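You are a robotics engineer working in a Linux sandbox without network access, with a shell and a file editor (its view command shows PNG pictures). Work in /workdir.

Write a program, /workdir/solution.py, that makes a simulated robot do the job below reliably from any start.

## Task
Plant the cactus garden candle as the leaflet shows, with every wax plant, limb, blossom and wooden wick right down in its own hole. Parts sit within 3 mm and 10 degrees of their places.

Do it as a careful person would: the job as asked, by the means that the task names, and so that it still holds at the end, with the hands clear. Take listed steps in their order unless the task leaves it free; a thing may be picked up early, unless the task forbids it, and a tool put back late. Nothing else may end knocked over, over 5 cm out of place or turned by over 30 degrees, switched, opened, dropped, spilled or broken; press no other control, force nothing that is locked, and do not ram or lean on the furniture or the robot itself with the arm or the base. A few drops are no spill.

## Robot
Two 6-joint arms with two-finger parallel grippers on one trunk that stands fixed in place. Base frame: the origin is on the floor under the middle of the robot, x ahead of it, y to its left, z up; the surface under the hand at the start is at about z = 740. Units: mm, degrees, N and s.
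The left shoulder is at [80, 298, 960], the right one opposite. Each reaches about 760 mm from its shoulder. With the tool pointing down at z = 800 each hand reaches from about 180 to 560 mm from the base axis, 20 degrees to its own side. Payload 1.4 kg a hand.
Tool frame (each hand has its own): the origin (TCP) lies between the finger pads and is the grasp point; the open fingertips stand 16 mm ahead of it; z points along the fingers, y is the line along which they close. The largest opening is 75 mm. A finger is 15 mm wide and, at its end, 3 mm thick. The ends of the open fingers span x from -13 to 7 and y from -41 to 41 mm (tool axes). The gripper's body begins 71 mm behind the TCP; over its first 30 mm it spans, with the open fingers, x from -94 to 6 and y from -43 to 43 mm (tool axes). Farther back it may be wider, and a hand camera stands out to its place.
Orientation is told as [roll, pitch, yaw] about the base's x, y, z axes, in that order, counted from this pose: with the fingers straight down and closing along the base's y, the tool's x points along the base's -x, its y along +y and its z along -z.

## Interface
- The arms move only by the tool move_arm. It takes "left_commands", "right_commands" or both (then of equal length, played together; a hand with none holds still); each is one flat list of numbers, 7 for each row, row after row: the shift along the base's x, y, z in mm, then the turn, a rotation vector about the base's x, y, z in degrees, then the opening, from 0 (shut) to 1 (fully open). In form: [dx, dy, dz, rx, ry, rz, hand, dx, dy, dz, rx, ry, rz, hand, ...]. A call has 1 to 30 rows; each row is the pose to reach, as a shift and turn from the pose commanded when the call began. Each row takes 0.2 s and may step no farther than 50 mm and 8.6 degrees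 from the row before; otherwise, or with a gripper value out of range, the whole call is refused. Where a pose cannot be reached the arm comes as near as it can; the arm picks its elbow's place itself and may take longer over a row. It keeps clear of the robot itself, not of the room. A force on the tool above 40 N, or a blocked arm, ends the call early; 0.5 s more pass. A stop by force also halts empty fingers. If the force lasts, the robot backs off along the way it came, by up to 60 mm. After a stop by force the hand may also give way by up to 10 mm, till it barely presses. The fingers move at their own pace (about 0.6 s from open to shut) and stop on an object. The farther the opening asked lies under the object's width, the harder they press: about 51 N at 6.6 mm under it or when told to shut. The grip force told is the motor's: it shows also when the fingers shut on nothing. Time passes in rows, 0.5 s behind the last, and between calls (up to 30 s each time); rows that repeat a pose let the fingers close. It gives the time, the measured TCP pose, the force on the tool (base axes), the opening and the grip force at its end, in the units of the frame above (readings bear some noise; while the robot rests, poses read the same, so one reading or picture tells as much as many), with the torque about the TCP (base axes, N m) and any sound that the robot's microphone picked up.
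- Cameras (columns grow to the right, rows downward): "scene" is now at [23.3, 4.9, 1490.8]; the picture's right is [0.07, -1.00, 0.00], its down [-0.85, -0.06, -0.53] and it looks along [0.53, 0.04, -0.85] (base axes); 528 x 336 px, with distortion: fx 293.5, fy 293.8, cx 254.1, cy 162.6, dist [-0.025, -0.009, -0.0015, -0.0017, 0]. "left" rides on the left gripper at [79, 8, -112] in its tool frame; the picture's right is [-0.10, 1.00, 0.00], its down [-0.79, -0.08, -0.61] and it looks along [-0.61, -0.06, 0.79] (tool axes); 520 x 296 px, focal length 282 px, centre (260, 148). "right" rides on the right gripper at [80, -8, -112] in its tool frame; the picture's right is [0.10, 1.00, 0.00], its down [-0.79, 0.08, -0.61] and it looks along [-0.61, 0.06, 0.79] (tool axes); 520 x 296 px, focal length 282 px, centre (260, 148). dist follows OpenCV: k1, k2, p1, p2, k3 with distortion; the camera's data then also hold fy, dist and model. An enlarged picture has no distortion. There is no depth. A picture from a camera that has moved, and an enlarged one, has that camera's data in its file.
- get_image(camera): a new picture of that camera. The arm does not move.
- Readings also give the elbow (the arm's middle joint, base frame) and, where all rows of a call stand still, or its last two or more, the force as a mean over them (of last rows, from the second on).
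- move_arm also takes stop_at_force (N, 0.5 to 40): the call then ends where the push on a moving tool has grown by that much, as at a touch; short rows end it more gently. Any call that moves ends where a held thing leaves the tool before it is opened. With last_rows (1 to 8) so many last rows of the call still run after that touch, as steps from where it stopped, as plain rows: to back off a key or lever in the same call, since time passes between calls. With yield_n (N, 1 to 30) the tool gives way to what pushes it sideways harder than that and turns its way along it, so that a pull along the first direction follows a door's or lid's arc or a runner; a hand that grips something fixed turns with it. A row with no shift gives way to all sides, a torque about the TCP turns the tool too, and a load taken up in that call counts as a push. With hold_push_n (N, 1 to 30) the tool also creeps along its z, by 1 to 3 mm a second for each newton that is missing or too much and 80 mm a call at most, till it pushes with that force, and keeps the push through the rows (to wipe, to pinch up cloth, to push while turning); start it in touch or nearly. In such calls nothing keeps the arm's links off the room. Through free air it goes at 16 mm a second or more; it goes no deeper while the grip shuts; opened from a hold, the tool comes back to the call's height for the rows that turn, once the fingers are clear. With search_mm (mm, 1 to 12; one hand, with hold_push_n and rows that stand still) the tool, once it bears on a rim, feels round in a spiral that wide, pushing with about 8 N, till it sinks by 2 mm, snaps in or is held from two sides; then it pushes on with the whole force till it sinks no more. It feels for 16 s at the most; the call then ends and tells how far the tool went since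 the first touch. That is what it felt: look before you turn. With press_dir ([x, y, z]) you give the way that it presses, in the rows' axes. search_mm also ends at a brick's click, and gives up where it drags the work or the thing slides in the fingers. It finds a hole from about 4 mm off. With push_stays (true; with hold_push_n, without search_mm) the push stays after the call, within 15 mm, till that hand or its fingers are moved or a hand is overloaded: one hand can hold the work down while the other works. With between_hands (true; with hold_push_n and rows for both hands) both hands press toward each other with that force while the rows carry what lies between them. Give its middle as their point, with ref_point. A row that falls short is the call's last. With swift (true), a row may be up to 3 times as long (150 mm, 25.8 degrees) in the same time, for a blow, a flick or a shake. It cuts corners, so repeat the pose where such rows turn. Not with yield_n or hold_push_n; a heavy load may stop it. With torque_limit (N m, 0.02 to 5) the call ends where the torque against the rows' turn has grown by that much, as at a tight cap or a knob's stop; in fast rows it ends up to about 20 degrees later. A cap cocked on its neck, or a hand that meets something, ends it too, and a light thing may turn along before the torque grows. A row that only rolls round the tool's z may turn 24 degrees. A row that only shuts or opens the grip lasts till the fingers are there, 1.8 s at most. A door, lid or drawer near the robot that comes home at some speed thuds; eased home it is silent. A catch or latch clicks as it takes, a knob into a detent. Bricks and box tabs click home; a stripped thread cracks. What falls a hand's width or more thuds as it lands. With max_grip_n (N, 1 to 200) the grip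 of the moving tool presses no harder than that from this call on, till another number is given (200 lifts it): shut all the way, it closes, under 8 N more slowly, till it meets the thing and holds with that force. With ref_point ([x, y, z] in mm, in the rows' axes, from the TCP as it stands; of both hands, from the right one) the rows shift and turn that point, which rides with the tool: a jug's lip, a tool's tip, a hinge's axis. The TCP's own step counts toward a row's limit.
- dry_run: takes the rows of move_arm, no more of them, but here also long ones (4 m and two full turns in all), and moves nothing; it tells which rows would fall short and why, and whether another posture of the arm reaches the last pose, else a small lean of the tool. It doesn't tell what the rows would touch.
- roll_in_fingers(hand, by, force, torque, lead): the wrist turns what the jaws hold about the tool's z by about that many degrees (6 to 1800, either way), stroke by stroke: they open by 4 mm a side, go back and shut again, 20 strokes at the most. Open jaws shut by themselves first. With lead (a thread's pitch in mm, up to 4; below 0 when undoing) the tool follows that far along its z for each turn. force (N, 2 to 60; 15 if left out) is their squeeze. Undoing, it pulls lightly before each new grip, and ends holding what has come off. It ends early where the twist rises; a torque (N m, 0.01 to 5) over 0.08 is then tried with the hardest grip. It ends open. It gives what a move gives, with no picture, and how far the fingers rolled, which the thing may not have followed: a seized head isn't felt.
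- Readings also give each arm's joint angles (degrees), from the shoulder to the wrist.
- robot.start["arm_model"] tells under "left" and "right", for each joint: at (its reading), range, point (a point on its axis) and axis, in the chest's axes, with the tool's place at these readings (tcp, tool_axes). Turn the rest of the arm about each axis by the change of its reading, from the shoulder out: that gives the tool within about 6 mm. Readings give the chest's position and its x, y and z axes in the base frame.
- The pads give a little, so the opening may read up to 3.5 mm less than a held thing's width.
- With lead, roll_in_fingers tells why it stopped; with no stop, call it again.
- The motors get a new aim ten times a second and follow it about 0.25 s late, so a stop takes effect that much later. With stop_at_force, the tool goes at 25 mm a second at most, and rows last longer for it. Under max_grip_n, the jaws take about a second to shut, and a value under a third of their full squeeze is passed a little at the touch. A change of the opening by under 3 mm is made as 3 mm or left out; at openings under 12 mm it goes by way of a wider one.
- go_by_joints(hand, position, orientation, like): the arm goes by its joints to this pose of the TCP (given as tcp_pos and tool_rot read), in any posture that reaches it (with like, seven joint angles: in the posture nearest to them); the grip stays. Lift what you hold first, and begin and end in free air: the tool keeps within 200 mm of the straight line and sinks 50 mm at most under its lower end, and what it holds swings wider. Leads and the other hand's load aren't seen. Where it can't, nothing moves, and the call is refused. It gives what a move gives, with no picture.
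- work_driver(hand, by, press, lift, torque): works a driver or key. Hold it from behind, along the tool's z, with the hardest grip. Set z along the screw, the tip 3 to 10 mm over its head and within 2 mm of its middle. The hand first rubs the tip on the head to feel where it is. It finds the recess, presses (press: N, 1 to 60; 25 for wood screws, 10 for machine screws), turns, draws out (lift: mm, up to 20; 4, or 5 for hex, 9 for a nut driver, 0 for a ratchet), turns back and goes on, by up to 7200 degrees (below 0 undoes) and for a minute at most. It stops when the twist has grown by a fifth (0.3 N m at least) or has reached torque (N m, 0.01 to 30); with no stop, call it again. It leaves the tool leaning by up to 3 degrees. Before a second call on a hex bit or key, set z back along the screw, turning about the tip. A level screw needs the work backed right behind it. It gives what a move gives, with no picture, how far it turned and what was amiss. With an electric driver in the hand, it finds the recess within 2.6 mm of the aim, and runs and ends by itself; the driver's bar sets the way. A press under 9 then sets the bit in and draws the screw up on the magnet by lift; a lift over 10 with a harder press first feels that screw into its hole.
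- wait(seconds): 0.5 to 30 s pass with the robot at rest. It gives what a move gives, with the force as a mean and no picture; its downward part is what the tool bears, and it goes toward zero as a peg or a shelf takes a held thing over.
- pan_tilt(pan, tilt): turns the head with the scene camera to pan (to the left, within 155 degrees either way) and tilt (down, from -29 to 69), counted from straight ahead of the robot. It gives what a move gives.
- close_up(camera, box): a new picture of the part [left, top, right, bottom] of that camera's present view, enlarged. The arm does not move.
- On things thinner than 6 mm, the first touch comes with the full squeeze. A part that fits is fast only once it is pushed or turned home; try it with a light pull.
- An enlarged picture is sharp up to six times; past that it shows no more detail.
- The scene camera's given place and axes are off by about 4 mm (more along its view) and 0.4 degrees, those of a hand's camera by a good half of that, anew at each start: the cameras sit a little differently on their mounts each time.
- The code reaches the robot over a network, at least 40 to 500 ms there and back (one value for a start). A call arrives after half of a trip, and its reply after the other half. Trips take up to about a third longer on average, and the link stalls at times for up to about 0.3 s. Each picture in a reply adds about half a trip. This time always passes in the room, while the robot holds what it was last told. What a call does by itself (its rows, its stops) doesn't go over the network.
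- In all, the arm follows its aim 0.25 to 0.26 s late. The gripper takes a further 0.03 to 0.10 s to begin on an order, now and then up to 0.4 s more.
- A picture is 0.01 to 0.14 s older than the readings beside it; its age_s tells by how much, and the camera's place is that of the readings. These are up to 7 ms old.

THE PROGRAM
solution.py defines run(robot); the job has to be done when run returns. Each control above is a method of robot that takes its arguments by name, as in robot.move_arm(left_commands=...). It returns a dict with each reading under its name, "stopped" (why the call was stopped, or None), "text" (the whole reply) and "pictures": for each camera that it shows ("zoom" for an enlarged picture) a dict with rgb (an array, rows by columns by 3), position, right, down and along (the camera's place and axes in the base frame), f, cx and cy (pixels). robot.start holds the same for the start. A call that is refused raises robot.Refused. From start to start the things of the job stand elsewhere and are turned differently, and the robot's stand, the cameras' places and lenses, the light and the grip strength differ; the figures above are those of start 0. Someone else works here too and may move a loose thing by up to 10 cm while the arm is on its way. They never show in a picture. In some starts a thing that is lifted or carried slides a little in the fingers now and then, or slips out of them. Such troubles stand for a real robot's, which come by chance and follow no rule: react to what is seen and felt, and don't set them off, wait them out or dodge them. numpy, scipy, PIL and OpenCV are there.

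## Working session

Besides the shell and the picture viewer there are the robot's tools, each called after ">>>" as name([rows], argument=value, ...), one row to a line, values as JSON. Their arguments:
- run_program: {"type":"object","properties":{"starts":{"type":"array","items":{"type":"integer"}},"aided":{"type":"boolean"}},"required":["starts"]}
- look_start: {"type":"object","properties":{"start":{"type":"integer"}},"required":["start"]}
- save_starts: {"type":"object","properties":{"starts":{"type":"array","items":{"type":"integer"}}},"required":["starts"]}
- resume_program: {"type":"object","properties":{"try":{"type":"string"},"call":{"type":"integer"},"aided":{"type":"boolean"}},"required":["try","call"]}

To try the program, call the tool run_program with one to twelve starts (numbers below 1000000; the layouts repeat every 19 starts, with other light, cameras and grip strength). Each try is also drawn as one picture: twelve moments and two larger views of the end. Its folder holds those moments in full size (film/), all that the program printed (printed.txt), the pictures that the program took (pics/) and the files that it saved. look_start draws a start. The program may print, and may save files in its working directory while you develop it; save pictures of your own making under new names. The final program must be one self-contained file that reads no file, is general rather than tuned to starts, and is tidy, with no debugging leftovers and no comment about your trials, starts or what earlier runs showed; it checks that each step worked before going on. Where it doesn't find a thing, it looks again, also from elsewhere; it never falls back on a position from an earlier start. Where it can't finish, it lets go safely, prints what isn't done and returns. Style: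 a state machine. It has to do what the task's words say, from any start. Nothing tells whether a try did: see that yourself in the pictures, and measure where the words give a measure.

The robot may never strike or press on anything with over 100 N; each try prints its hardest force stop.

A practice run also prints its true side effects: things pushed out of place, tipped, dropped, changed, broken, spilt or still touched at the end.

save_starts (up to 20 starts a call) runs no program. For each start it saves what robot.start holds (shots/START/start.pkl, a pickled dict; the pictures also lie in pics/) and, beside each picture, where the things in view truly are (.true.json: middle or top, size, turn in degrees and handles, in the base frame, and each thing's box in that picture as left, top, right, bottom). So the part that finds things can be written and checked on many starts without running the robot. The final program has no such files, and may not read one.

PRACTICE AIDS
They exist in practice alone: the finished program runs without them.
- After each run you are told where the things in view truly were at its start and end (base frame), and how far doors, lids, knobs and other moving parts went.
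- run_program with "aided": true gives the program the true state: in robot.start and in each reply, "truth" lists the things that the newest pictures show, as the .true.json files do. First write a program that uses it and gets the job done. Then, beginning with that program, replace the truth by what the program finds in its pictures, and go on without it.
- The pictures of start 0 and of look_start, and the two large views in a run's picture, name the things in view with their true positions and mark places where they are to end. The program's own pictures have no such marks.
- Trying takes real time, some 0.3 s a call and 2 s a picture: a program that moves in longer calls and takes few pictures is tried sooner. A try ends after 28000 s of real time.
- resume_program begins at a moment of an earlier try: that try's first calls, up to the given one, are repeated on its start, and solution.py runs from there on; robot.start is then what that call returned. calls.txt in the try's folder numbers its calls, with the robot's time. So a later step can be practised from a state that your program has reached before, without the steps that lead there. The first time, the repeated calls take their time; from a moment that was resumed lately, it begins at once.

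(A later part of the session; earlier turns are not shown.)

>>> run_program(starts=[38,40,42,45,46,47,49,52,54,55])

```text
start 38: the program ran to its end; ended at 4123 s after 2273 calls; force stops 0; side effects: none; picture: runs/035_start38/film.png
truly, at the start (base frame, mm): large barrel cactus middle [566.0, 277.0, 772.0], turned -113.0 degrees; tall cactus trunk middle [442.0, 317.0, 762.0], turned -179.0 degrees; small barrel cactus middle [621.0, 489.0, 758.0], turned 138.0 degrees; large cactus pad middle [603.0, -120.0, 785.0], turned 0.0 degrees; cactus arm middle [373.0, -10.0, 769.0], turned -68.0 degrees; cactus arm middle [571.0, -229.0, 769.0], turned 14.0 degrees; small cactus pad middle [508.0, 275.0, 774.0], turned -90.0 degrees; small cactus pad middle [508.0, 350.0, 774.0], turned -90.0 degrees; pink blossom middle [471.0, 361.0, 760.0], turned 155.0 degrees; yellow blossom middle [483.0, -136.0, 760.0], turned 163.0 degrees; orange blossom middle [542.0, -162.0, 760.0], turned 151.0 degrees; purple rosette middle [360.0, -275.0, 763.0], turned 54.0 degrees; green rosette middle [419.0, 242.0, 762.0], turned 21.0 degrees; red rosette middle [336.0, 189.0, 754.0], turned 136.0 degrees; blue rosette middle [388.0, 403.0, 762.0], turned -4.0 degrees; white rosette middle [356.0, 80.0, 762.0], turned 33.0 degrees
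truly, at the end (base frame, mm): large barrel cactus middle [589.0, 177.0, 797.0], turned -138.0 degrees; tall cactus trunk middle [593.0, 85.0, 822.0], turned -88.0 degrees; small barrel cactus middle [532.0, 99.0, 792.0], turned 112.0 degrees; large cactus pad middle [593.0, -14.0, 805.0], turned -90.0 degrees; cactus arm middle [592.0, 117.0, 836.0], turned -69.0 degrees; cactus arm middle [594.0, 53.0, 848.0], turned 31.0 degrees; small cactus pad middle [593.0, 4.0, 847.0], turned 91.0 degrees; small cactus pad middle [593.0, -33.0, 847.0], turned -90.0 degrees; pink blossom middle [589.0, 177.0, 823.0], turned 131.0 degrees; yellow blossom middle [593.0, 84.0, 872.0], turned -44.0 degrees; orange blossom middle [532.0, 99.0, 813.0], turned 170.0 degrees; purple rosette middle [530.0, 191.0, 788.0], turned 165.0 degrees; green rosette middle [529.0, 147.0, 787.0], turned 10.0 degrees; red rosette middle [529.0, 51.0, 788.0], turned 19.0 degrees; blue rosette middle [529.0, 9.0, 787.0], turned -56.0 degrees; white rosette middle [529.0, -35.0, 787.0], turned 35.0 degrees
green trunk release it is not seen to sit in its hole @ 378
lime small pad release it is not seen to sit in its hole @ 1187
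lime small pad hand_over it is not seen before the fingers @ 1232
lime small pad insert it has not gone into its hole @ 1322
lime small pad insert it has not gone into its hole @ 1345
lime large pad hand_over it is not seen before the fingers @ 1432
lime large pad hand_over it is not seen before the fingers @ 1448
lime large pad hand_over it is not seen before the fingers @ 1466
lime large pad hand_over it is not seen before the fingers @ 1485
lime large pad insert it has not gone into its hole @ 1583
lime small pad insert the left arm does not reach there @ 1994
lime small pad insert it has not gone into its hole @ 2130
planted 18 missing [] real 4266 cpu 249 mem 525

start 40: the program ran to its end; ended at 1891 s after 1404 calls; force stops 0; side effects: none; picture: runs/035_start40/film.png
truly, at the start (base frame, mm): large barrel cactus middle [553.0, 280.0, 777.0], turned -90.0 degrees; tall cactus trunk middle [553.0, 355.0, 802.0], turned 0.0 degrees; large cactus pad middle [553.0, -120.0, 785.0], turned 0.0 degrees; cactus arm middle [604.0, -150.0, 769.0], turned 155.0 degrees; cactus arm middle [419.0, -113.0, 769.0], turned 134.0 degrees; small cactus pad middle [458.0, 275.0, 774.0], turned -90.0 degrees; small cactus pad middle [458.0, 350.0, 774.0], turned -90.0 degrees; pink blossom middle [413.0, 401.0, 760.0], turned -36.0 degrees; yellow blossom middle [415.0, -170.0, 760.0], turned 177.0 degrees; orange blossom middle [508.0, -192.0, 760.0], turned 46.0 degrees; purple rosette middle [396.0, -53.0, 763.0], turned 121.0 degrees; green rosette middle [355.0, 379.0, 760.0], turned 18.0 degrees; red rosette middle [313.0, 475.0, 763.0], turned -75.0 degrees; blue rosette middle [301.0, 287.0, 762.0], turned 26.0 degrees; white rosette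 middle [289.0, -59.0, 753.0], turned 54.0 degrees; wooden wick middle [363.0, -195.0, 769.0], turned -90.0 degrees
truly, at the end (base frame, mm): large barrel cactus middle [538.0, 178.0, 797.0], turned -125.0 degrees; tall cactus trunk middle [543.0, 85.0, 822.0], turned -88.0 degrees; small barrel cactus middle [481.0, 100.0, 792.0], turned -166.0 degrees; large cactus pad middle [543.0, -14.0, 805.0], turned -89.0 degrees; cactus arm middle [544.0, 53.0, 848.0], turned -162.0 degrees; cactus arm middle [543.0, 117.0, 836.0], turned 127.0 degrees; small cactus pad middle [543.0, -32.0, 847.0], turned -90.0 degrees; small cactus pad middle [543.0, 4.0, 847.0], turned 90.0 degrees; pink blossom middle [538.0, 177.0, 823.0], turned -60.0 degrees; yellow blossom middle [543.0, 86.0, 872.0], turned -153.0 degrees; orange blossom middle [481.0, 100.0, 813.0], turned -144.0 degrees; purple rosette middle [479.0, 192.0, 788.0], turned 119.0 degrees; green rosette middle [479.0, 148.0, 787.0], turned -106.0 degrees; red rosette middle [479.0, 53.0, 788.0], turned 133.0 degrees; blue rosette middle [479.0, 9.0, 787.0], turned -113.0 degrees; white rosette middle [479.0, -34.0, 787.0], turned 70.0 degrees
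lime small pad insert it has not gone into its hole @ 975
lime small pad insert it has not gone into its hole @ 1050
planted 18 missing [] real 1986 cpu 145 mem 554

start 42: the program ran to its end; ended at 1913 s after 1463 calls; force stops 0; side effects: none; picture: runs/035_start42/film.png
truly, at the start (base frame, mm): large barrel cactus middle [553.0, 130.0, 777.0], turned -90.0 degrees; tall cactus trunk middle [518.0, 215.0, 764.0], turned 147.0 degrees; small barrel cactus middle [516.0, 338.0, 758.0], turned -34.0 degrees; large cactus pad middle [553.0, -270.0, 785.0], turned 0.0 degrees; cactus arm middle [600.0, -455.0, 769.0], turned -128.0 degrees; cactus arm middle [400.0, -415.0, 769.0], turned 53.0 degrees; small cactus pad middle [458.0, 125.0, 774.0], turned -90.0 degrees; pink blossom middle [434.0, 274.0, 760.0], turned 167.0 degrees; yellow blossom middle [486.0, -292.0, 760.0], turned 16.0 degrees; orange blossom middle [421.0, -363.0, 760.0], turned -57.0 degrees; purple rosette middle [363.0, -136.0, 763.0], turned -170.0 degrees; green rosette middle [323.0, 55.0, 762.0], turned -62.0 degrees; red rosette middle [606.0, 268.0, 763.0], turned -10.0 degrees; blue rosette middle [306.0, 161.0, 762.0], turned 180.0 degrees; white rosette middle [618.0, -314.0, 753.0], turned -156.0 degrees; wooden wick middle [363.0, -345.0, 769.0], turned -90.0 degrees
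truly, at the end (base frame, mm): large barrel cactus middle [539.0, 28.0, 797.0], turned -103.0 degrees; tall cactus trunk middle [543.0, -65.0, 822.0], turned -90.0 degrees; small barrel cactus middle [482.0, -50.0, 792.0], turned -88.0 degrees; large cactus pad middle [543.0, -164.0, 805.0], turned -89.0 degrees; cactus arm middle [544.0, -97.0, 848.0], turned -96.0 degrees; cactus arm middle [543.0, -33.0, 836.0], turned 32.0 degrees; small cactus pad middle [543.0, -146.0, 847.0], turned 90.0 degrees; small cactus pad middle [544.0, -182.0, 847.0], turned -89.0 degrees; pink blossom middle [539.0, 28.0, 823.0], turned 136.0 degrees; yellow blossom middle [543.0, -64.0, 872.0], turned 48.0 degrees; orange blossom middle [482.0, -49.0, 813.0], turned 0.0 degrees; purple rosette middle [479.0, 42.0, 788.0], turned -159.0 degrees; green rosette middle [479.0, -2.0, 787.0], turned 17.0 degrees; red rosette middle [479.0, -98.0, 788.0], turned -49.0 degrees; blue rosette middle [479.0, -141.0, 787.0], turned 126.0 degrees; white rosette middle [479.0, -184.0, 787.0], turned -96.0 degrees
brown wick insert it has not gone into its hole @ 560
white pale rosette pick it is not seen before the fingers @ 866
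planted 18 missing [] real 1946 cpu 160 mem 579

start 45: the program ran to its end; ended at 2325 s after 1605 calls; force stops 0; side effects: none; picture: runs/035_start45/film.png
truly, at the start (base frame, mm): large barrel cactus middle [553.0, 230.0, 777.0], turned -89.0 degrees; tall cactus trunk middle [520.0, 237.0, 792.0], turned -90.0 degrees; small barrel cactus middle [527.0, 424.0, 767.0], turned -114.0 degrees; large cactus pad middle [553.0, -170.0, 785.0], turned 0.0 degrees; cactus arm middle [421.0, -367.0, 769.0], turned 3.0 degrees; cactus arm middle [267.0, -271.0, 748.0], turned 90.0 degrees; small cactus pad middle [458.0, 225.0, 774.0], turned -90.0 degrees; small cactus pad middle [458.0, 300.0, 774.0], turned -90.0 degrees; pink blossom middle [417.0, 291.0, 760.0], turned -42.0 degrees; yellow blossom middle [417.0, -111.0, 760.0], turned -110.0 degrees; orange blossom middle [503.0, -214.0, 760.0], turned -92.0 degrees; purple rosette middle [631.0, -264.0, 751.0], turned -123.0 degrees; green rosette middle [377.0, -67.0, 762.0], turned -3.0 degrees; red rosette middle [367.0, 152.0, 763.0], turned 109.0 degrees; blue rosette middle [328.0, 299.0, 762.0], turned 78.0 degrees; white rosette middle [551.0, -351.0, 762.0], turned 163.0 degrees
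truly, at the end (base frame, mm): large barrel cactus middle [539.0, 128.0, 797.0], turned -114.0 degrees; tall cactus trunk middle [543.0, 35.0, 822.0], turned -93.0 degrees; small barrel cactus middle [481.0, 50.0, 792.0], turned -143.0 degrees; large cactus pad middle [543.0, -64.0, 805.0], turned -90.0 degrees; cactus arm middle [544.0, 67.0, 836.0], turned 9.0 degrees; cactus arm middle [541.0, 3.0, 848.0], turned -81.0 degrees; small cactus pad middle [543.0, -46.0, 847.0], turned 90.0 degrees; small cactus pad middle [543.0, -82.0, 847.0], turned -93.0 degrees; pink blossom middle [538.0, 128.0, 823.0], turned -58.0 degrees; yellow blossom middle [543.0, 35.0, 872.0], turned -91.0 degrees; orange blossom middle [481.0, 50.0, 813.0], turned -95.0 degrees; purple rosette middle [479.0, 142.0, 788.0], turned -85.0 degrees; green rosette middle [479.0, 99.0, 787.0], turned 21.0 degrees; red rosette middle [479.0, 2.0, 788.0], turned -8.0 degrees; blue rosette middle [479.0, -41.0, 787.0], turned 46.0 degrees; white rosette middle [479.0, -84.0, 787.0], turned -9.0 degrees
green large barrel line_up the left arm has no clear way @ 278
green large barrel insert it has not gone into its hole @ 322
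green trunk pick it is not seen before the fingers @ 396
lime small pad release it is not seen to sit in its hole @ 1307
planted 18 missing [] real 2292 cpu 212 mem 563

start 46: the program ran to its end; ended at 2575 s after 1609 calls; force stops 0; side effects: none; picture: runs/035_start46/film.png
truly, at the start (base frame, mm): large barrel cactus middle [693.0, 172.0, 763.0], turned 164.0 degrees; tall cactus trunk middle [363.0, 71.0, 762.0], turned 35.0 degrees; small barrel cactus middle [564.0, 207.0, 767.0], turned 12.0 degrees; large cactus pad middle [603.0, -220.0, 785.0], turned 0.0 degrees; cactus arm middle [593.0, -256.0, 769.0], turned 38.0 degrees; cactus arm middle [437.0, -416.0, 769.0], turned 116.0 degrees; small cactus pad middle [508.0, 175.0, 774.0], turned -90.0 degrees; small cactus pad middle [508.0, 250.0, 774.0], turned -90.0 degrees; pink blossom middle [473.0, 345.0, 760.0], turned 103.0 degrees; yellow blossom middle [450.0, -234.0, 760.0], turned -122.0 degrees; orange blossom middle [452.0, -286.0, 760.0], turned 171.0 degrees; purple rosette middle [649.0, -369.0, 763.0], turned -153.0 degrees; green rosette middle [634.0, 233.0, 760.0], turned -106.0 degrees; red rosette middle [443.0, 203.0, 763.0], turned 77.0 degrees; blue rosette middle [357.0, 236.0, 762.0], turned 30.0 degrees; white rosette middle [485.0, -413.0, 762.0], turned 11.0 degrees
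truly, at the end (base frame, mm): large barrel cactus middle [589.0, 78.0, 797.0], turned 153.0 degrees; tall cactus trunk middle [593.0, -15.0, 822.0], turned -89.0 degrees; small barrel cactus middle [531.0, 0.0, 792.0], turned -13.0 degrees; large cactus pad middle [593.0, -114.0, 805.0], turned -88.0 degrees; cactus arm middle [594.0, -47.0, 848.0], turned 75.0 degrees; cactus arm middle [593.0, 17.0, 836.0], turned 123.0 degrees; small cactus pad middle [594.0, -132.0, 847.0], turned -87.0 degrees; small cactus pad middle [592.0, -96.0, 847.0], turned 92.0 degrees; pink blossom middle [589.0, 78.0, 823.0], turned -132.0 degrees; yellow blossom middle [593.0, -15.0, 872.0], turned -113.0 degrees; orange blossom middle [531.0, 0.0, 813.0], turned 26.0 degrees; purple rosette middle [529.0, 92.0, 788.0], turned -110.0 degrees; green rosette middle [529.0, 48.0, 787.0], turned -111.0 degrees; red rosette middle [529.0, -48.0, 788.0], turned 41.0 degrees; blue rosette middle [529.0, -91.0, 787.0], turned 0.0 degrees; white rosette middle [529.0, -134.0, 787.0], turned 134.0 degrees
green large barrel hand_over it is not seen before the fingers @ 267
pink blossom pick it is not seen before the fingers @ 1359
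orange blossom insert the right arm does not reach there @ 1459
planted 18 missing [] real 2371 cpu 175 mem 529

start 47: the program ran to its end; ended at 1538 s after 1287 calls; force stops 0; side effects: none; picture: runs/035_start47/film.png
truly, at the start (base frame, mm): large barrel cactus middle [553.0, 180.0, 777.0], turned -90.0 degrees; tall cactus trunk middle [471.0, 376.0, 762.0], turned -56.0 degrees; large cactus pad middle [553.0, -220.0, 785.0], turned 0.0 degrees; cactus arm middle [557.0, -250.0, 769.0], turned 167.0 degrees; cactus arm middle [338.0, -392.0, 769.0], turned -11.0 degrees; small cactus pad middle [458.0, 175.0, 774.0], turned -90.0 degrees; pink blossom middle [411.0, 339.0, 760.0], turned -137.0 degrees; yellow blossom middle [498.0, -195.0, 760.0], turned 97.0 degrees; orange blossom middle [505.0, -289.0, 760.0], turned -120.0 degrees; purple rosette middle [404.0, -264.0, 763.0], turned -72.0 degrees; green rosette middle [301.0, 10.0, 762.0], turned 122.0 degrees; red rosette middle [315.0, 148.0, 763.0], turned -92.0 degrees; blue rosette middle [339.0, 64.0, 762.0], turned -47.0 degrees; white rosette middle [401.0, -208.0, 762.0], turned -94.0 degrees; wooden wick middle [363.0, -295.0, 769.0], turned -90.0 degrees; wooden wick middle [363.0, -370.0, 769.0], turned -90.0 degrees
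truly, at the end (base frame, mm): large barrel cactus middle [539.0, 78.0, 797.0], turned -106.0 degrees; tall cactus trunk middle [543.0, -15.0, 822.0], turned -92.0 degrees; small barrel cactus middle [480.0, 0.0, 792.0], turned 136.0 degrees; large cactus pad middle [543.0, -114.0, 805.0], turned -87.0 degrees; cactus arm middle [544.0, 17.0, 836.0], turned 137.0 degrees; cactus arm middle [542.0, -47.0, 848.0], turned 61.0 degrees; small cactus pad middle [543.0, -132.0, 847.0], turned -89.0 degrees; small cactus pad middle [542.0, -96.0, 847.0], turned 93.0 degrees; pink blossom middle [539.0, 79.0, 823.0], turned -171.0 degrees; yellow blossom middle [542.0, -15.0, 872.0], turned 96.0 degrees; orange blossom middle [480.0, 1.0, 813.0], turned -84.0 degrees; purple rosette middle [479.0, 92.0, 788.0], turned -42.0 degrees; green rosette middle [479.0, 48.0, 787.0], turned 144.0 degrees; red rosette middle [479.0, -48.0, 788.0], turned -33.0 degrees; blue rosette middle [479.0, -91.0, 787.0], turned -47.0 degrees; white rosette middle [479.0, -134.0, 787.0], turned -1.0 degrees
planted 18 missing [] real 1627 cpu 136 mem 553

start 49: the program ran to its end; ended at 2769 s after 1800 calls; force stops 0; side effects: none; picture: runs/035_start49/film.png
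truly, at the start (base frame, mm): large barrel cactus middle [608.0, 178.0, 772.0], turned 89.0 degrees; tall cactus trunk middle [398.0, 337.0, 762.0], turned 94.0 degrees; small barrel cactus middle [706.0, 352.0, 767.0], turned 98.0 degrees; large cactus pad middle [653.0, -220.0, 785.0], turned 0.0 degrees; cactus arm middle [389.0, -145.0, 760.0], turned 73.0 degrees; cactus arm middle [499.0, -188.0, 769.0], turned 148.0 degrees; small cactus pad middle [558.0, 175.0, 774.0], turned -90.0 degrees; small cactus pad middle [558.0, 250.0, 774.0], turned -90.0 degrees; pink blossom middle [575.0, 366.0, 760.0], turned 93.0 degrees; yellow blossom middle [534.0, -235.0, 760.0], turned 28.0 degrees; orange blossom middle [527.0, -310.0, 760.0], turned -40.0 degrees; purple rosette middle [399.0, -382.0, 763.0], turned 168.0 degrees; green rosette middle [405.0, 170.0, 762.0], turned -64.0 degrees; red rosette middle [419.0, 78.0, 763.0], turned -123.0 degrees; blue rosette middle [586.0, 326.0, 762.0], turned -91.0 degrees; white rosette middle [427.0, -220.0, 762.0], turned -120.0 degrees
truly, at the end (base frame, mm): large barrel cactus middle [637.0, 78.0, 797.0], turned 76.0 degrees; tall cactus trunk middle [641.0, -15.0, 822.0], turned -88.0 degrees; small barrel cactus middle [579.0, 0.0, 792.0], turned 103.0 degrees; large cactus pad middle [641.0, -113.0, 805.0], turned -92.0 degrees; cactus arm middle [642.0, -47.0, 848.0], turned 73.0 degrees; cactus arm middle [640.0, 17.0, 836.0], turned 169.0 degrees; small cactus pad middle [640.0, -132.0, 847.0], turned -94.0 degrees; small cactus pad middle [642.0, -95.0, 847.0], turned 86.0 degrees; pink blossom middle [636.0, 79.0, 823.0], turned 85.0 degrees; yellow blossom middle [641.0, -15.0, 872.0], turned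 24.0 degrees; orange blossom middle [579.0, 0.0, 813.0], turned -2.0 degrees; purple rosette middle [576.0, 92.0, 788.0], turned 135.0 degrees; green rosette middle [576.0, 48.0, 787.0], turned -64.0 degrees; red rosette middle [577.0, -48.0, 788.0], turned -149.0 degrees; blue rosette middle [578.0, -91.0, 787.0], turned -105.0 degrees; white rosette middle [577.0, -134.0, 787.0], turned -79.0 degrees
purple leafy rosette pick it is not seen before the fingers @ 646
lime small pad line_up the left arm does not reach there @ 1053
lime small pad insert it has not gone into its hole @ 1245
lime small pad insert it has not gone into its hole @ 1344
pink blossom insert it has not gone into its hole @ 1483
lime small pad pick the left arm did not get through: stopped in row 11 (left hand): the held thing left the t @ 1591
lime small pad line_up the left arm does not reach there @ 1633
planted 18 missing [] real 2847 cpu 209 mem 579

start 52: the program ran to its end; ended at 1929 s after 1510 calls; force stops 0; side effects: none; picture: runs/035_start52/film.png
truly, at the start (base frame, mm): large barrel cactus middle [683.0, 195.0, 771.0], turned -112.0 degrees; tall cactus trunk middle [442.0, 220.0, 764.0], turned 78.0 degrees; small barrel cactus middle [620.0, 330.0, 767.0], turned -165.0 degrees; large cactus pad middle [653.0, -220.0, 785.0], turned 0.0 degrees; cactus arm middle [598.0, -381.0, 769.0], turned 75.0 degrees; cactus arm middle [604.0, -294.0, 757.0], turned 88.0 degrees; small cactus pad middle [558.0, 175.0, 774.0], turned -90.0 degrees; small cactus pad middle [558.0, 250.0, 774.0], turned -90.0 degrees; pink blossom middle [565.0, 384.0, 751.0], turned -154.0 degrees; yellow blossom middle [532.0, -209.0, 760.0], turned 66.0 degrees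; orange blossom middle [542.0, -260.0, 760.0], turned -66.0 degrees; purple rosette middle [418.0, -140.0, 763.0], turned -150.0 degrees; green rosette middle [488.0, 26.0, 762.0], turned -40.0 degrees; red rosette middle [554.0, 283.0, 763.0], turned -114.0 degrees; blue rosette middle [498.0, 371.0, 762.0], turned 17.0 degrees; white rosette middle [474.0, -76.0, 762.0], turned -87.0 degrees
truly, at the end (base frame, mm): large barrel cactus middle [639.0, 79.0, 797.0], turned -113.0 degrees; tall cactus trunk middle [643.0, -15.0, 822.0], turned -90.0 degrees; small barrel cactus middle [581.0, 0.0, 792.0], turned 176.0 degrees; large cactus pad middle [643.0, -113.0, 805.0], turned -92.0 degrees; cactus arm middle [643.0, 17.0, 836.0], turned 40.0 degrees; cactus arm middle [644.0, -47.0, 848.0], turned 127.0 degrees; small cactus pad middle [643.0, -132.0, 847.0], turned -91.0 degrees; small cactus pad middle [643.0, -95.0, 847.0], turned 88.0 degrees; pink blossom middle [639.0, 79.0, 823.0], turned 137.0 degrees; yellow blossom middle [643.0, -15.0, 872.0], turned 100.0 degrees; orange blossom middle [581.0, 0.0, 813.0], turned -86.0 degrees; purple rosette middle [579.0, 92.0, 788.0], turned -131.0 degrees; green rosette middle [579.0, 48.0, 787.0], turned -34.0 degrees; red rosette middle [579.0, -48.0, 788.0], turned 134.0 degrees; blue rosette middle [579.0, -91.0, 787.0], turned -1.0 degrees; white rosette middle [579.0, -134.0, 787.0], turned -67.0 degrees
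white pale rosette pick it is not seen before the fingers @ 852
lime small pad insert it has not gone into its hole @ 1155
planted 18 missing [] real 2003 cpu 164 mem 563

start 54: the program ran to its end; ended at 2617 s after 1977 calls; force stops 0; side effects: none; picture: runs/035_start54/film.png
truly, at the start (base frame, mm): large barrel cactus middle [645.0, 271.0, 772.0], turned 89.0 degrees; tall cactus trunk middle [434.0, 121.0, 762.0], turned -4.0 degrees; small barrel cactus middle [660.0, 378.0, 767.0], turned 145.0 degrees; large cactus pad middle [603.0, -170.0, 785.0], turned 0.0 degrees; cactus arm middle [549.0, -288.0, 769.0], turned -101.0 degrees; cactus arm middle [574.0, -354.0, 769.0], turned 106.0 degrees; small cactus pad middle [508.0, 225.0, 774.0], turned -90.0 degrees; small cactus pad middle [508.0, 300.0, 774.0], turned -90.0 degrees; pink blossom middle [468.0, 404.0, 760.0], turned -33.0 degrees; yellow blossom middle [447.0, -221.0, 760.0], turned 107.0 degrees; orange blossom middle [475.0, -267.0, 760.0], turned -22.0 degrees; purple rosette middle [335.0, -349.0, 754.0], turned -70.0 degrees; green rosette middle [411.0, 63.0, 762.0], turned 14.0 degrees; red rosette middle [335.0, 373.0, 754.0], turned -139.0 degrees; blue rosette middle [441.0, 288.0, 760.0], turned 137.0 degrees; white rosette middle [472.0, -319.0, 762.0], turned -178.0 degrees
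truly, at the end (base frame, mm): large barrel cactus middle [589.0, 128.0, 797.0], turned 79.0 degrees; tall cactus trunk middle [593.0, 35.0, 822.0], turned -88.0 degrees; small barrel cactus middle [531.0, 50.0, 792.0], turned 101.0 degrees; large cactus pad middle [593.0, -64.0, 805.0], turned -88.0 degrees; cactus arm middle [594.0, 3.0, 848.0], turned -72.0 degrees; cactus arm middle [592.0, 67.0, 836.0], turned 85.0 degrees; small cactus pad middle [594.0, -82.0, 847.0], turned -88.0 degrees; small cactus pad middle [592.0, -46.0, 847.0], turned 92.0 degrees; pink blossom middle [589.0, 128.0, 823.0], turned -55.0 degrees; yellow blossom middle [593.0, 35.0, 872.0], turned 165.0 degrees; orange blossom middle [531.0, 49.0, 813.0], turned 13.0 degrees; purple rosette middle [529.0, 142.0, 788.0], turned 20.0 degrees; green rosette middle [529.0, 98.0, 787.0], turned 27.0 degrees; red rosette middle [529.0, 2.0, 788.0], turned 155.0 degrees; blue rosette middle [529.0, -41.0, 787.0], turned 130.0 degrees; white rosette middle [529.0, -84.0, 787.0], turned -132.0 degrees
brown wick insert the right arm does not reach there @ 482
brown wick line_up the right arm does not reach there @ 489
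brown wick line_up the right arm does not reach there @ 498
brown wick line_up the right arm does not reach there @ 506
planted 17 missing ['yellow blossom'] real 2400 cpu 197 mem 541

start 55: the program ran to its end; ended at 2360 s after 1641 calls; force stops 0; side effects: none; picture: runs/035_start55/film.png
truly, at the start (base frame, mm): large barrel cactus middle [541.0, 157.0, 771.0], turned 21.0 degrees; tall cactus trunk middle [553.0, 205.0, 802.0], turned 0.0 degrees; small barrel cactus middle [508.0, 260.0, 767.0], turned 130.0 degrees; large cactus pad middle [553.0, -270.0, 785.0], turned 0.0 degrees; cactus arm middle [603.0, -113.0, 769.0], turned -10.0 degrees; cactus arm middle [594.0, -305.0, 769.0], turned 12.0 degrees; small cactus pad middle [458.0, 125.0, 774.0], turned -90.0 degrees; small cactus pad middle [458.0, 200.0, 774.0], turned -90.0 degrees; pink blossom middle [418.0, 260.0, 760.0], turned -25.0 degrees; yellow blossom middle [410.0, -226.0, 760.0], turned 126.0 degrees; orange blossom middle [402.0, -328.0, 760.0], turned 176.0 degrees; purple rosette middle [341.0, -210.0, 763.0], turned 81.0 degrees; green rosette middle [457.0, 336.0, 753.0], turned 132.0 degrees; red rosette middle [287.0, 7.0, 754.0], turned 41.0 degrees; blue rosette middle [295.0, 278.0, 762.0], turned -65.0 degrees; white rosette middle [317.0, -96.0, 762.0], turned -5.0 degrees
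truly, at the end (base frame, mm): large barrel cactus middle [538.0, 28.0, 797.0], turned -77.0 degrees; tall cactus trunk middle [543.0, -65.0, 822.0], turned -92.0 degrees; small barrel cactus middle [481.0, -51.0, 792.0], turned 108.0 degrees; large cactus pad middle [543.0, -164.0, 805.0], turned -88.0 degrees; cactus arm middle [542.0, -97.0, 848.0], turned 0.0 degrees; cactus arm middle [544.0, -33.0, 836.0], turned -5.0 degrees; small cactus pad middle [542.0, -146.0, 847.0], turned 92.0 degrees; small cactus pad middle [544.0, -182.0, 847.0], turned -88.0 degrees; pink blossom middle [538.0, 29.0, 823.0], turned -74.0 degrees; yellow blossom middle [543.0, -65.0, 872.0], turned 57.0 degrees; orange blossom middle [481.0, -51.0, 813.0], turned -132.0 degrees; purple rosette middle [479.0, 42.0, 788.0], turned 99.0 degrees; green rosette middle [479.0, -2.0, 787.0], turned 141.0 degrees; red rosette middle [479.0, -98.0, 788.0], turned 9.0 degrees; blue rosette middle [479.0, -141.0, 787.0], turned -113.0 degrees; white rosette middle [479.0, -184.0, 787.0], turned 71.0 degrees
green large barrel pick it is not seen before the fingers @ 255
green large barrel pick it is not seen before the fingers @ 283
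white pale rosette insert it has not gone into its hole @ 873
planted 18 missing [] real 2281 cpu 183 mem 530
```

View /workdir/runs/035_start49/film.png

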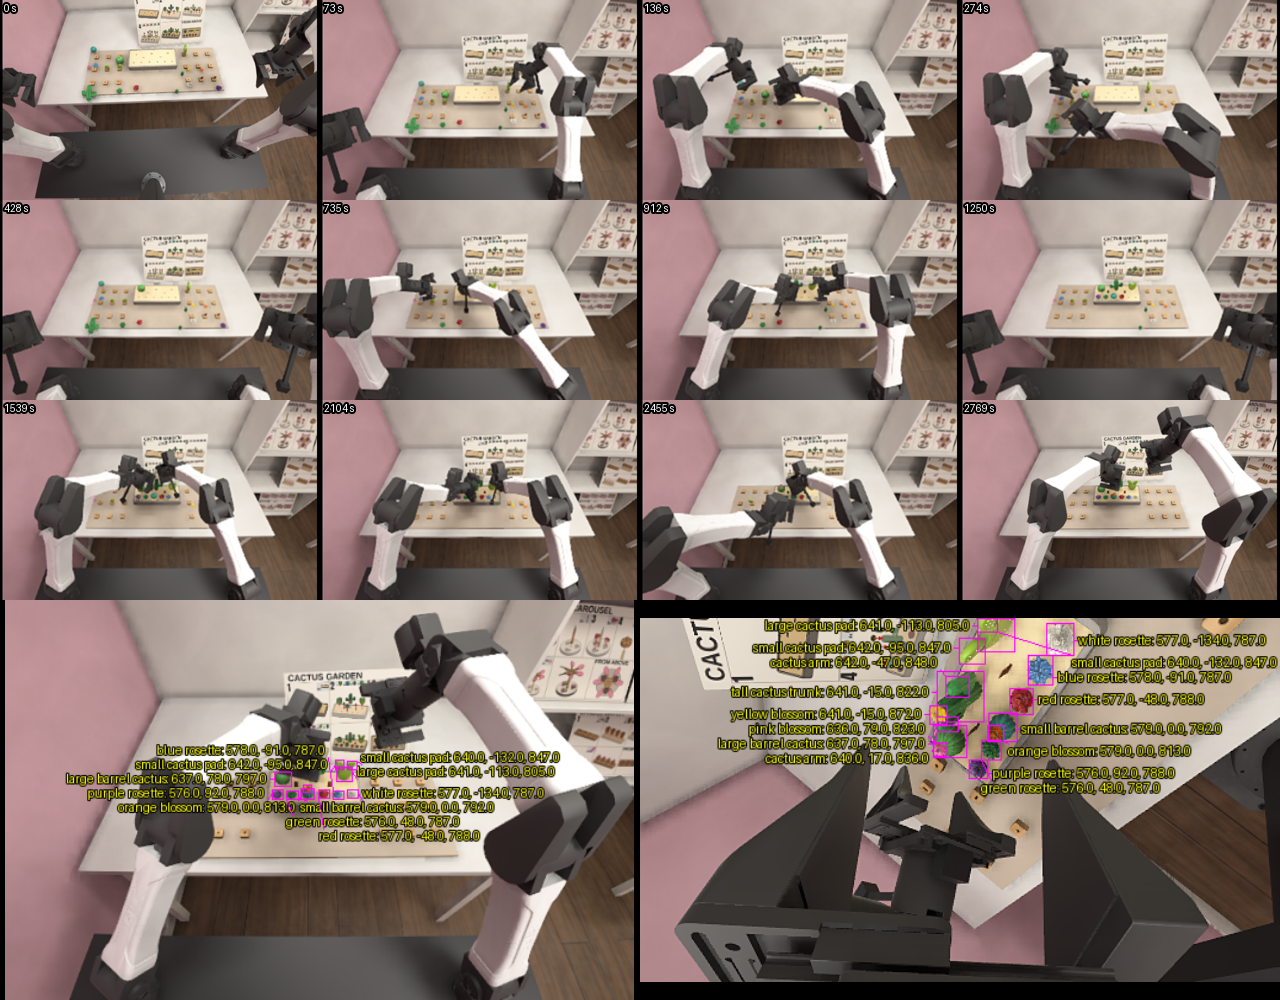

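```bash
cd /workdir; ls runs/035_start49/film; ls runs/035_start49/pics | tail -5; ls runs/035_start49/pics | wc -l; du -sh runs; df -h . | tail -1; tail -45 runs/035_start54/trace.txt | cut -c1-200
```

```text
00_0s.png
01_73s.png
02_136s.png
03_274s.png
04_428s.png
05_735s.png
06_912s.png
07_1250s.png
08_1539s.png
09_2104s.png
10_2455s.png
11_2769s.png
995_right.png
996_zoom.json
996_zoom.png
997_zoom.json
997_zoom.png
1778
9.0G	runs
/dev/vda        252G   11G   71G  14% /
    press 0.5 0 part at [ 0.4 -1.1  2. ] F [-1.3, -1.4, 0.6]
   refit#140 orange blossom True agree 0.08 clash 0.00 spill 0.00 moved [ 0.3  0.6 -0.3] [ 1.9 -2.6 -0.4] l(2.0)[0. 0.] r(1.0)[ 0.1 -0.1]
release @1403 t1932 cpu148 
   refit#141 orange blossom True agree 0.35 clash 0.02 spill 0.00 moved [-0.2  0.3  0.1] [ 3.9  0.8 -0.3] l(2.0)[-0.7 -1.4] r(0.4)[0.4 0.1]
take_stock @1408 t1938 cpu149 
choose @1416 t1948 cpu150 
inspect @1416 t1948 cpu150 
   refit#142 green large barrel True agree 0.79 clash 0.00 spill 0.00 moved [-0.1 -0.1  0.9] [ 1.8 -1.3 -0.2] r(2.0)[ 0.4 -0.1] s(1.0)[-0.8  0.2]
   refit#143 green trunk True agree 0.64 clash 0.00 spill 0.00 moved [-0.   0.3  1.1] [-0.1 -1.3 -1.2] r(0.9)[-0.5  0.8]
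   refit NO VIEWS
   refit#144 lime large pad True agree 0.71 clash 0.00 spill 0.00 moved [-0.  -0.   0.4] [ 1.3 -0.7 -0.6] l(2.4)[-0.8 -0.4] r(2.0)[-0.1 -0.9]
   refit#145 brown wick True agree 0.89 clash 0.00 spill 0.00 moved [ 0.1 -0.  -0.3] [ 0.1 -0.3 -3.8] r(1.2)[-0.7 -1.2] s(1.0)[0.  0.1]
   refit#146 brown wick True agree 0.93 clash 0.00 spill 0.00 moved [-0.  -0.1  0. ] [ 0.  -0.2 -0.8] l(1.1)[-0.4  0.7] r(0.8)[0.2 0.1] s(1.0)[0.2 0.3]
   refit#147 teal small barrel True agree 0.64 clash 0.01 spill 0.00 moved [ 0.1 -0.1 -0.4] [0.9 0.1 0.4] r(0.6)[0.2 0.1] s(1.0)[ 0.  -0.9]
   refit#148 purple leafy rosette True agree 0.80 clash 0.00 spill 0.00 moved [ 0.2 -0.   0.9] [ 0.1 -0.   0.3] r(0.6)[-0.3 -0.3] s(1.0)[0.1 0. ]
   refit#149 green plump rosette True agree 0.64 clash 0.00 spill 0.00 moved [-0.1 -0.   0.5] [-0.1 -1.1  0.3] r(0.5)[0.  0.2] s(1.0)[0.3 0.2]
   refit#150 red rose True agree 0.84 clash 0.00 spill 0.00 moved [-0.3  0.1  0.3] [-0.9  0.8 -0.2] r(0.5)[0.2 0.4] s(1.0)[ 0.4 -0.1]
   refit#151 blue plump rosette True agree 0.45 clash 0.00 spill 0.00 moved [ 0.  -0.  -0.4] [ 0.2  0.4 -0.1] r(0.4)[-0.1 -0.1] s(1.0)[-0.   0.4]
   refit#152 white pale rosette True agree 0.80 clash 0.00 spill 0.01 moved [-0.2 -0.2  1.2] [-0.   0.1 -0. ] l(0.8)[-0.3  0.8] r(0.4)[0.2 0.1]
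   refit#153 green arm True agree 0.36 clash 0.00 spill 0.00 moved [-0.4 -0.2  1.2] [-0.3 -1.1  0.4] l(0.6)[-0.6 -0.5] r(0.3)[-0.1  0.1] s(1.0)[0.3 0.3]
   refit#154 green arm True agree 0.34 clash 0.00 spill 0.00 moved [0.2 0.2 0.1] [ 0.8  0.6 -0.3] l(0.4)[0.2 0.1] r(0.3)[-0.  0.] s(1.0)[-0.3  0.2]
   refit#155 lime small pad True agree 0.49 clash 0.00 spill 0.00 moved [-0.7 -0.  -0.3] [ 1.3 -0.9  2.2] l(0.4)[-0.2  0. ] r(0.3)[0.2 0.3] s(1.0)[0.9 0.2]
   refit#156 lime small pad True agree 0.50 clash 0.00 spill 0.01 moved [-0.4  0.   0.5] [ 0.9  0.3 -2.7] l(0.4)[-0.1 -0.4] r(0.3)[-0.2  0.1] s(1.0)[0.4 0.5]
   refit#157 yellow blossom True agree 0.56 clash 0.03 spill 0.00 moved [-0.   0.   3.1] [-2.1 -1.6  0.1] l(0.3)[-0.   0.3] s(1.0)[-0.9  2.8]
   refit#158 yellow blossom True agree 0.65 clash 0.06 spill 0.00 moved [-0.1  0.   2.5] [ 5.3 -1.9 -0.4] l(0.3)[-0.1  0.2] r(2.0)[ 0.3 -0.6] s(1.0)[-1.1  2.4]
   refit#159 pink blossom True agree 0.77 clash 0.00 spill 0.00 moved [0.  0.5 0.4] [-2.6 -1.4 -0. ] l(0.3)[ 0.2 -0.1] r(0.6)[-0.4  0.2] s(1.0)[-0.1  0. ]
   refit#160 orange blossom True agree 0.59 clash 0.00 spill 0.00 moved [ 0.2 -0.1 -0.4] [0.4 1.1 0.1] r(0.4)[-0.1 -0.2] s(1.0)[0.7 0.1]
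take_stock @1477 t1981 cpu156 
   identify yellow [ 31.   4. 873.] []
   identify yellow [ 85. 208. 761.] []
choose @1612 t2146 cpu163 
take_stock @1612 t2146 cpu163 
   identify yellow [ 86. 208. 761.] []
choose @1723 t2280 cpu167 
take_stock @1723 t2280 cpu167 
   identify yellow [ 82. 126. 761.] [('yellow blossom', array([ 52. ,  95.6, 790.7]), array([ 0., -0.,  1.]), np.float64(0.3))]
choose @1795 t2368 cpu173 
take_stock @1795 t2368 cpu176 
   identify yellow [ 52.  96. 794.] []
   identify yellow [ 82. 127. 761.] [('yellow blossom', array([ 52.1,  95.8, 790.7]), array([-0.,  0.,  1.]), np.float64(0.31))]
choose @1884 t2491 cpu185 
take_stock @1884 t2491 cpu188 
   identify yellow [ 52.  96. 794.] []
   identify yellow [ 83. 127. 761.] [('yellow blossom', array([ 51.2,  98.6, 791. ]), array([ 0., -0.,  1.]), np.float64(0.32))]
choose @1977 t2616 cpu197 
```

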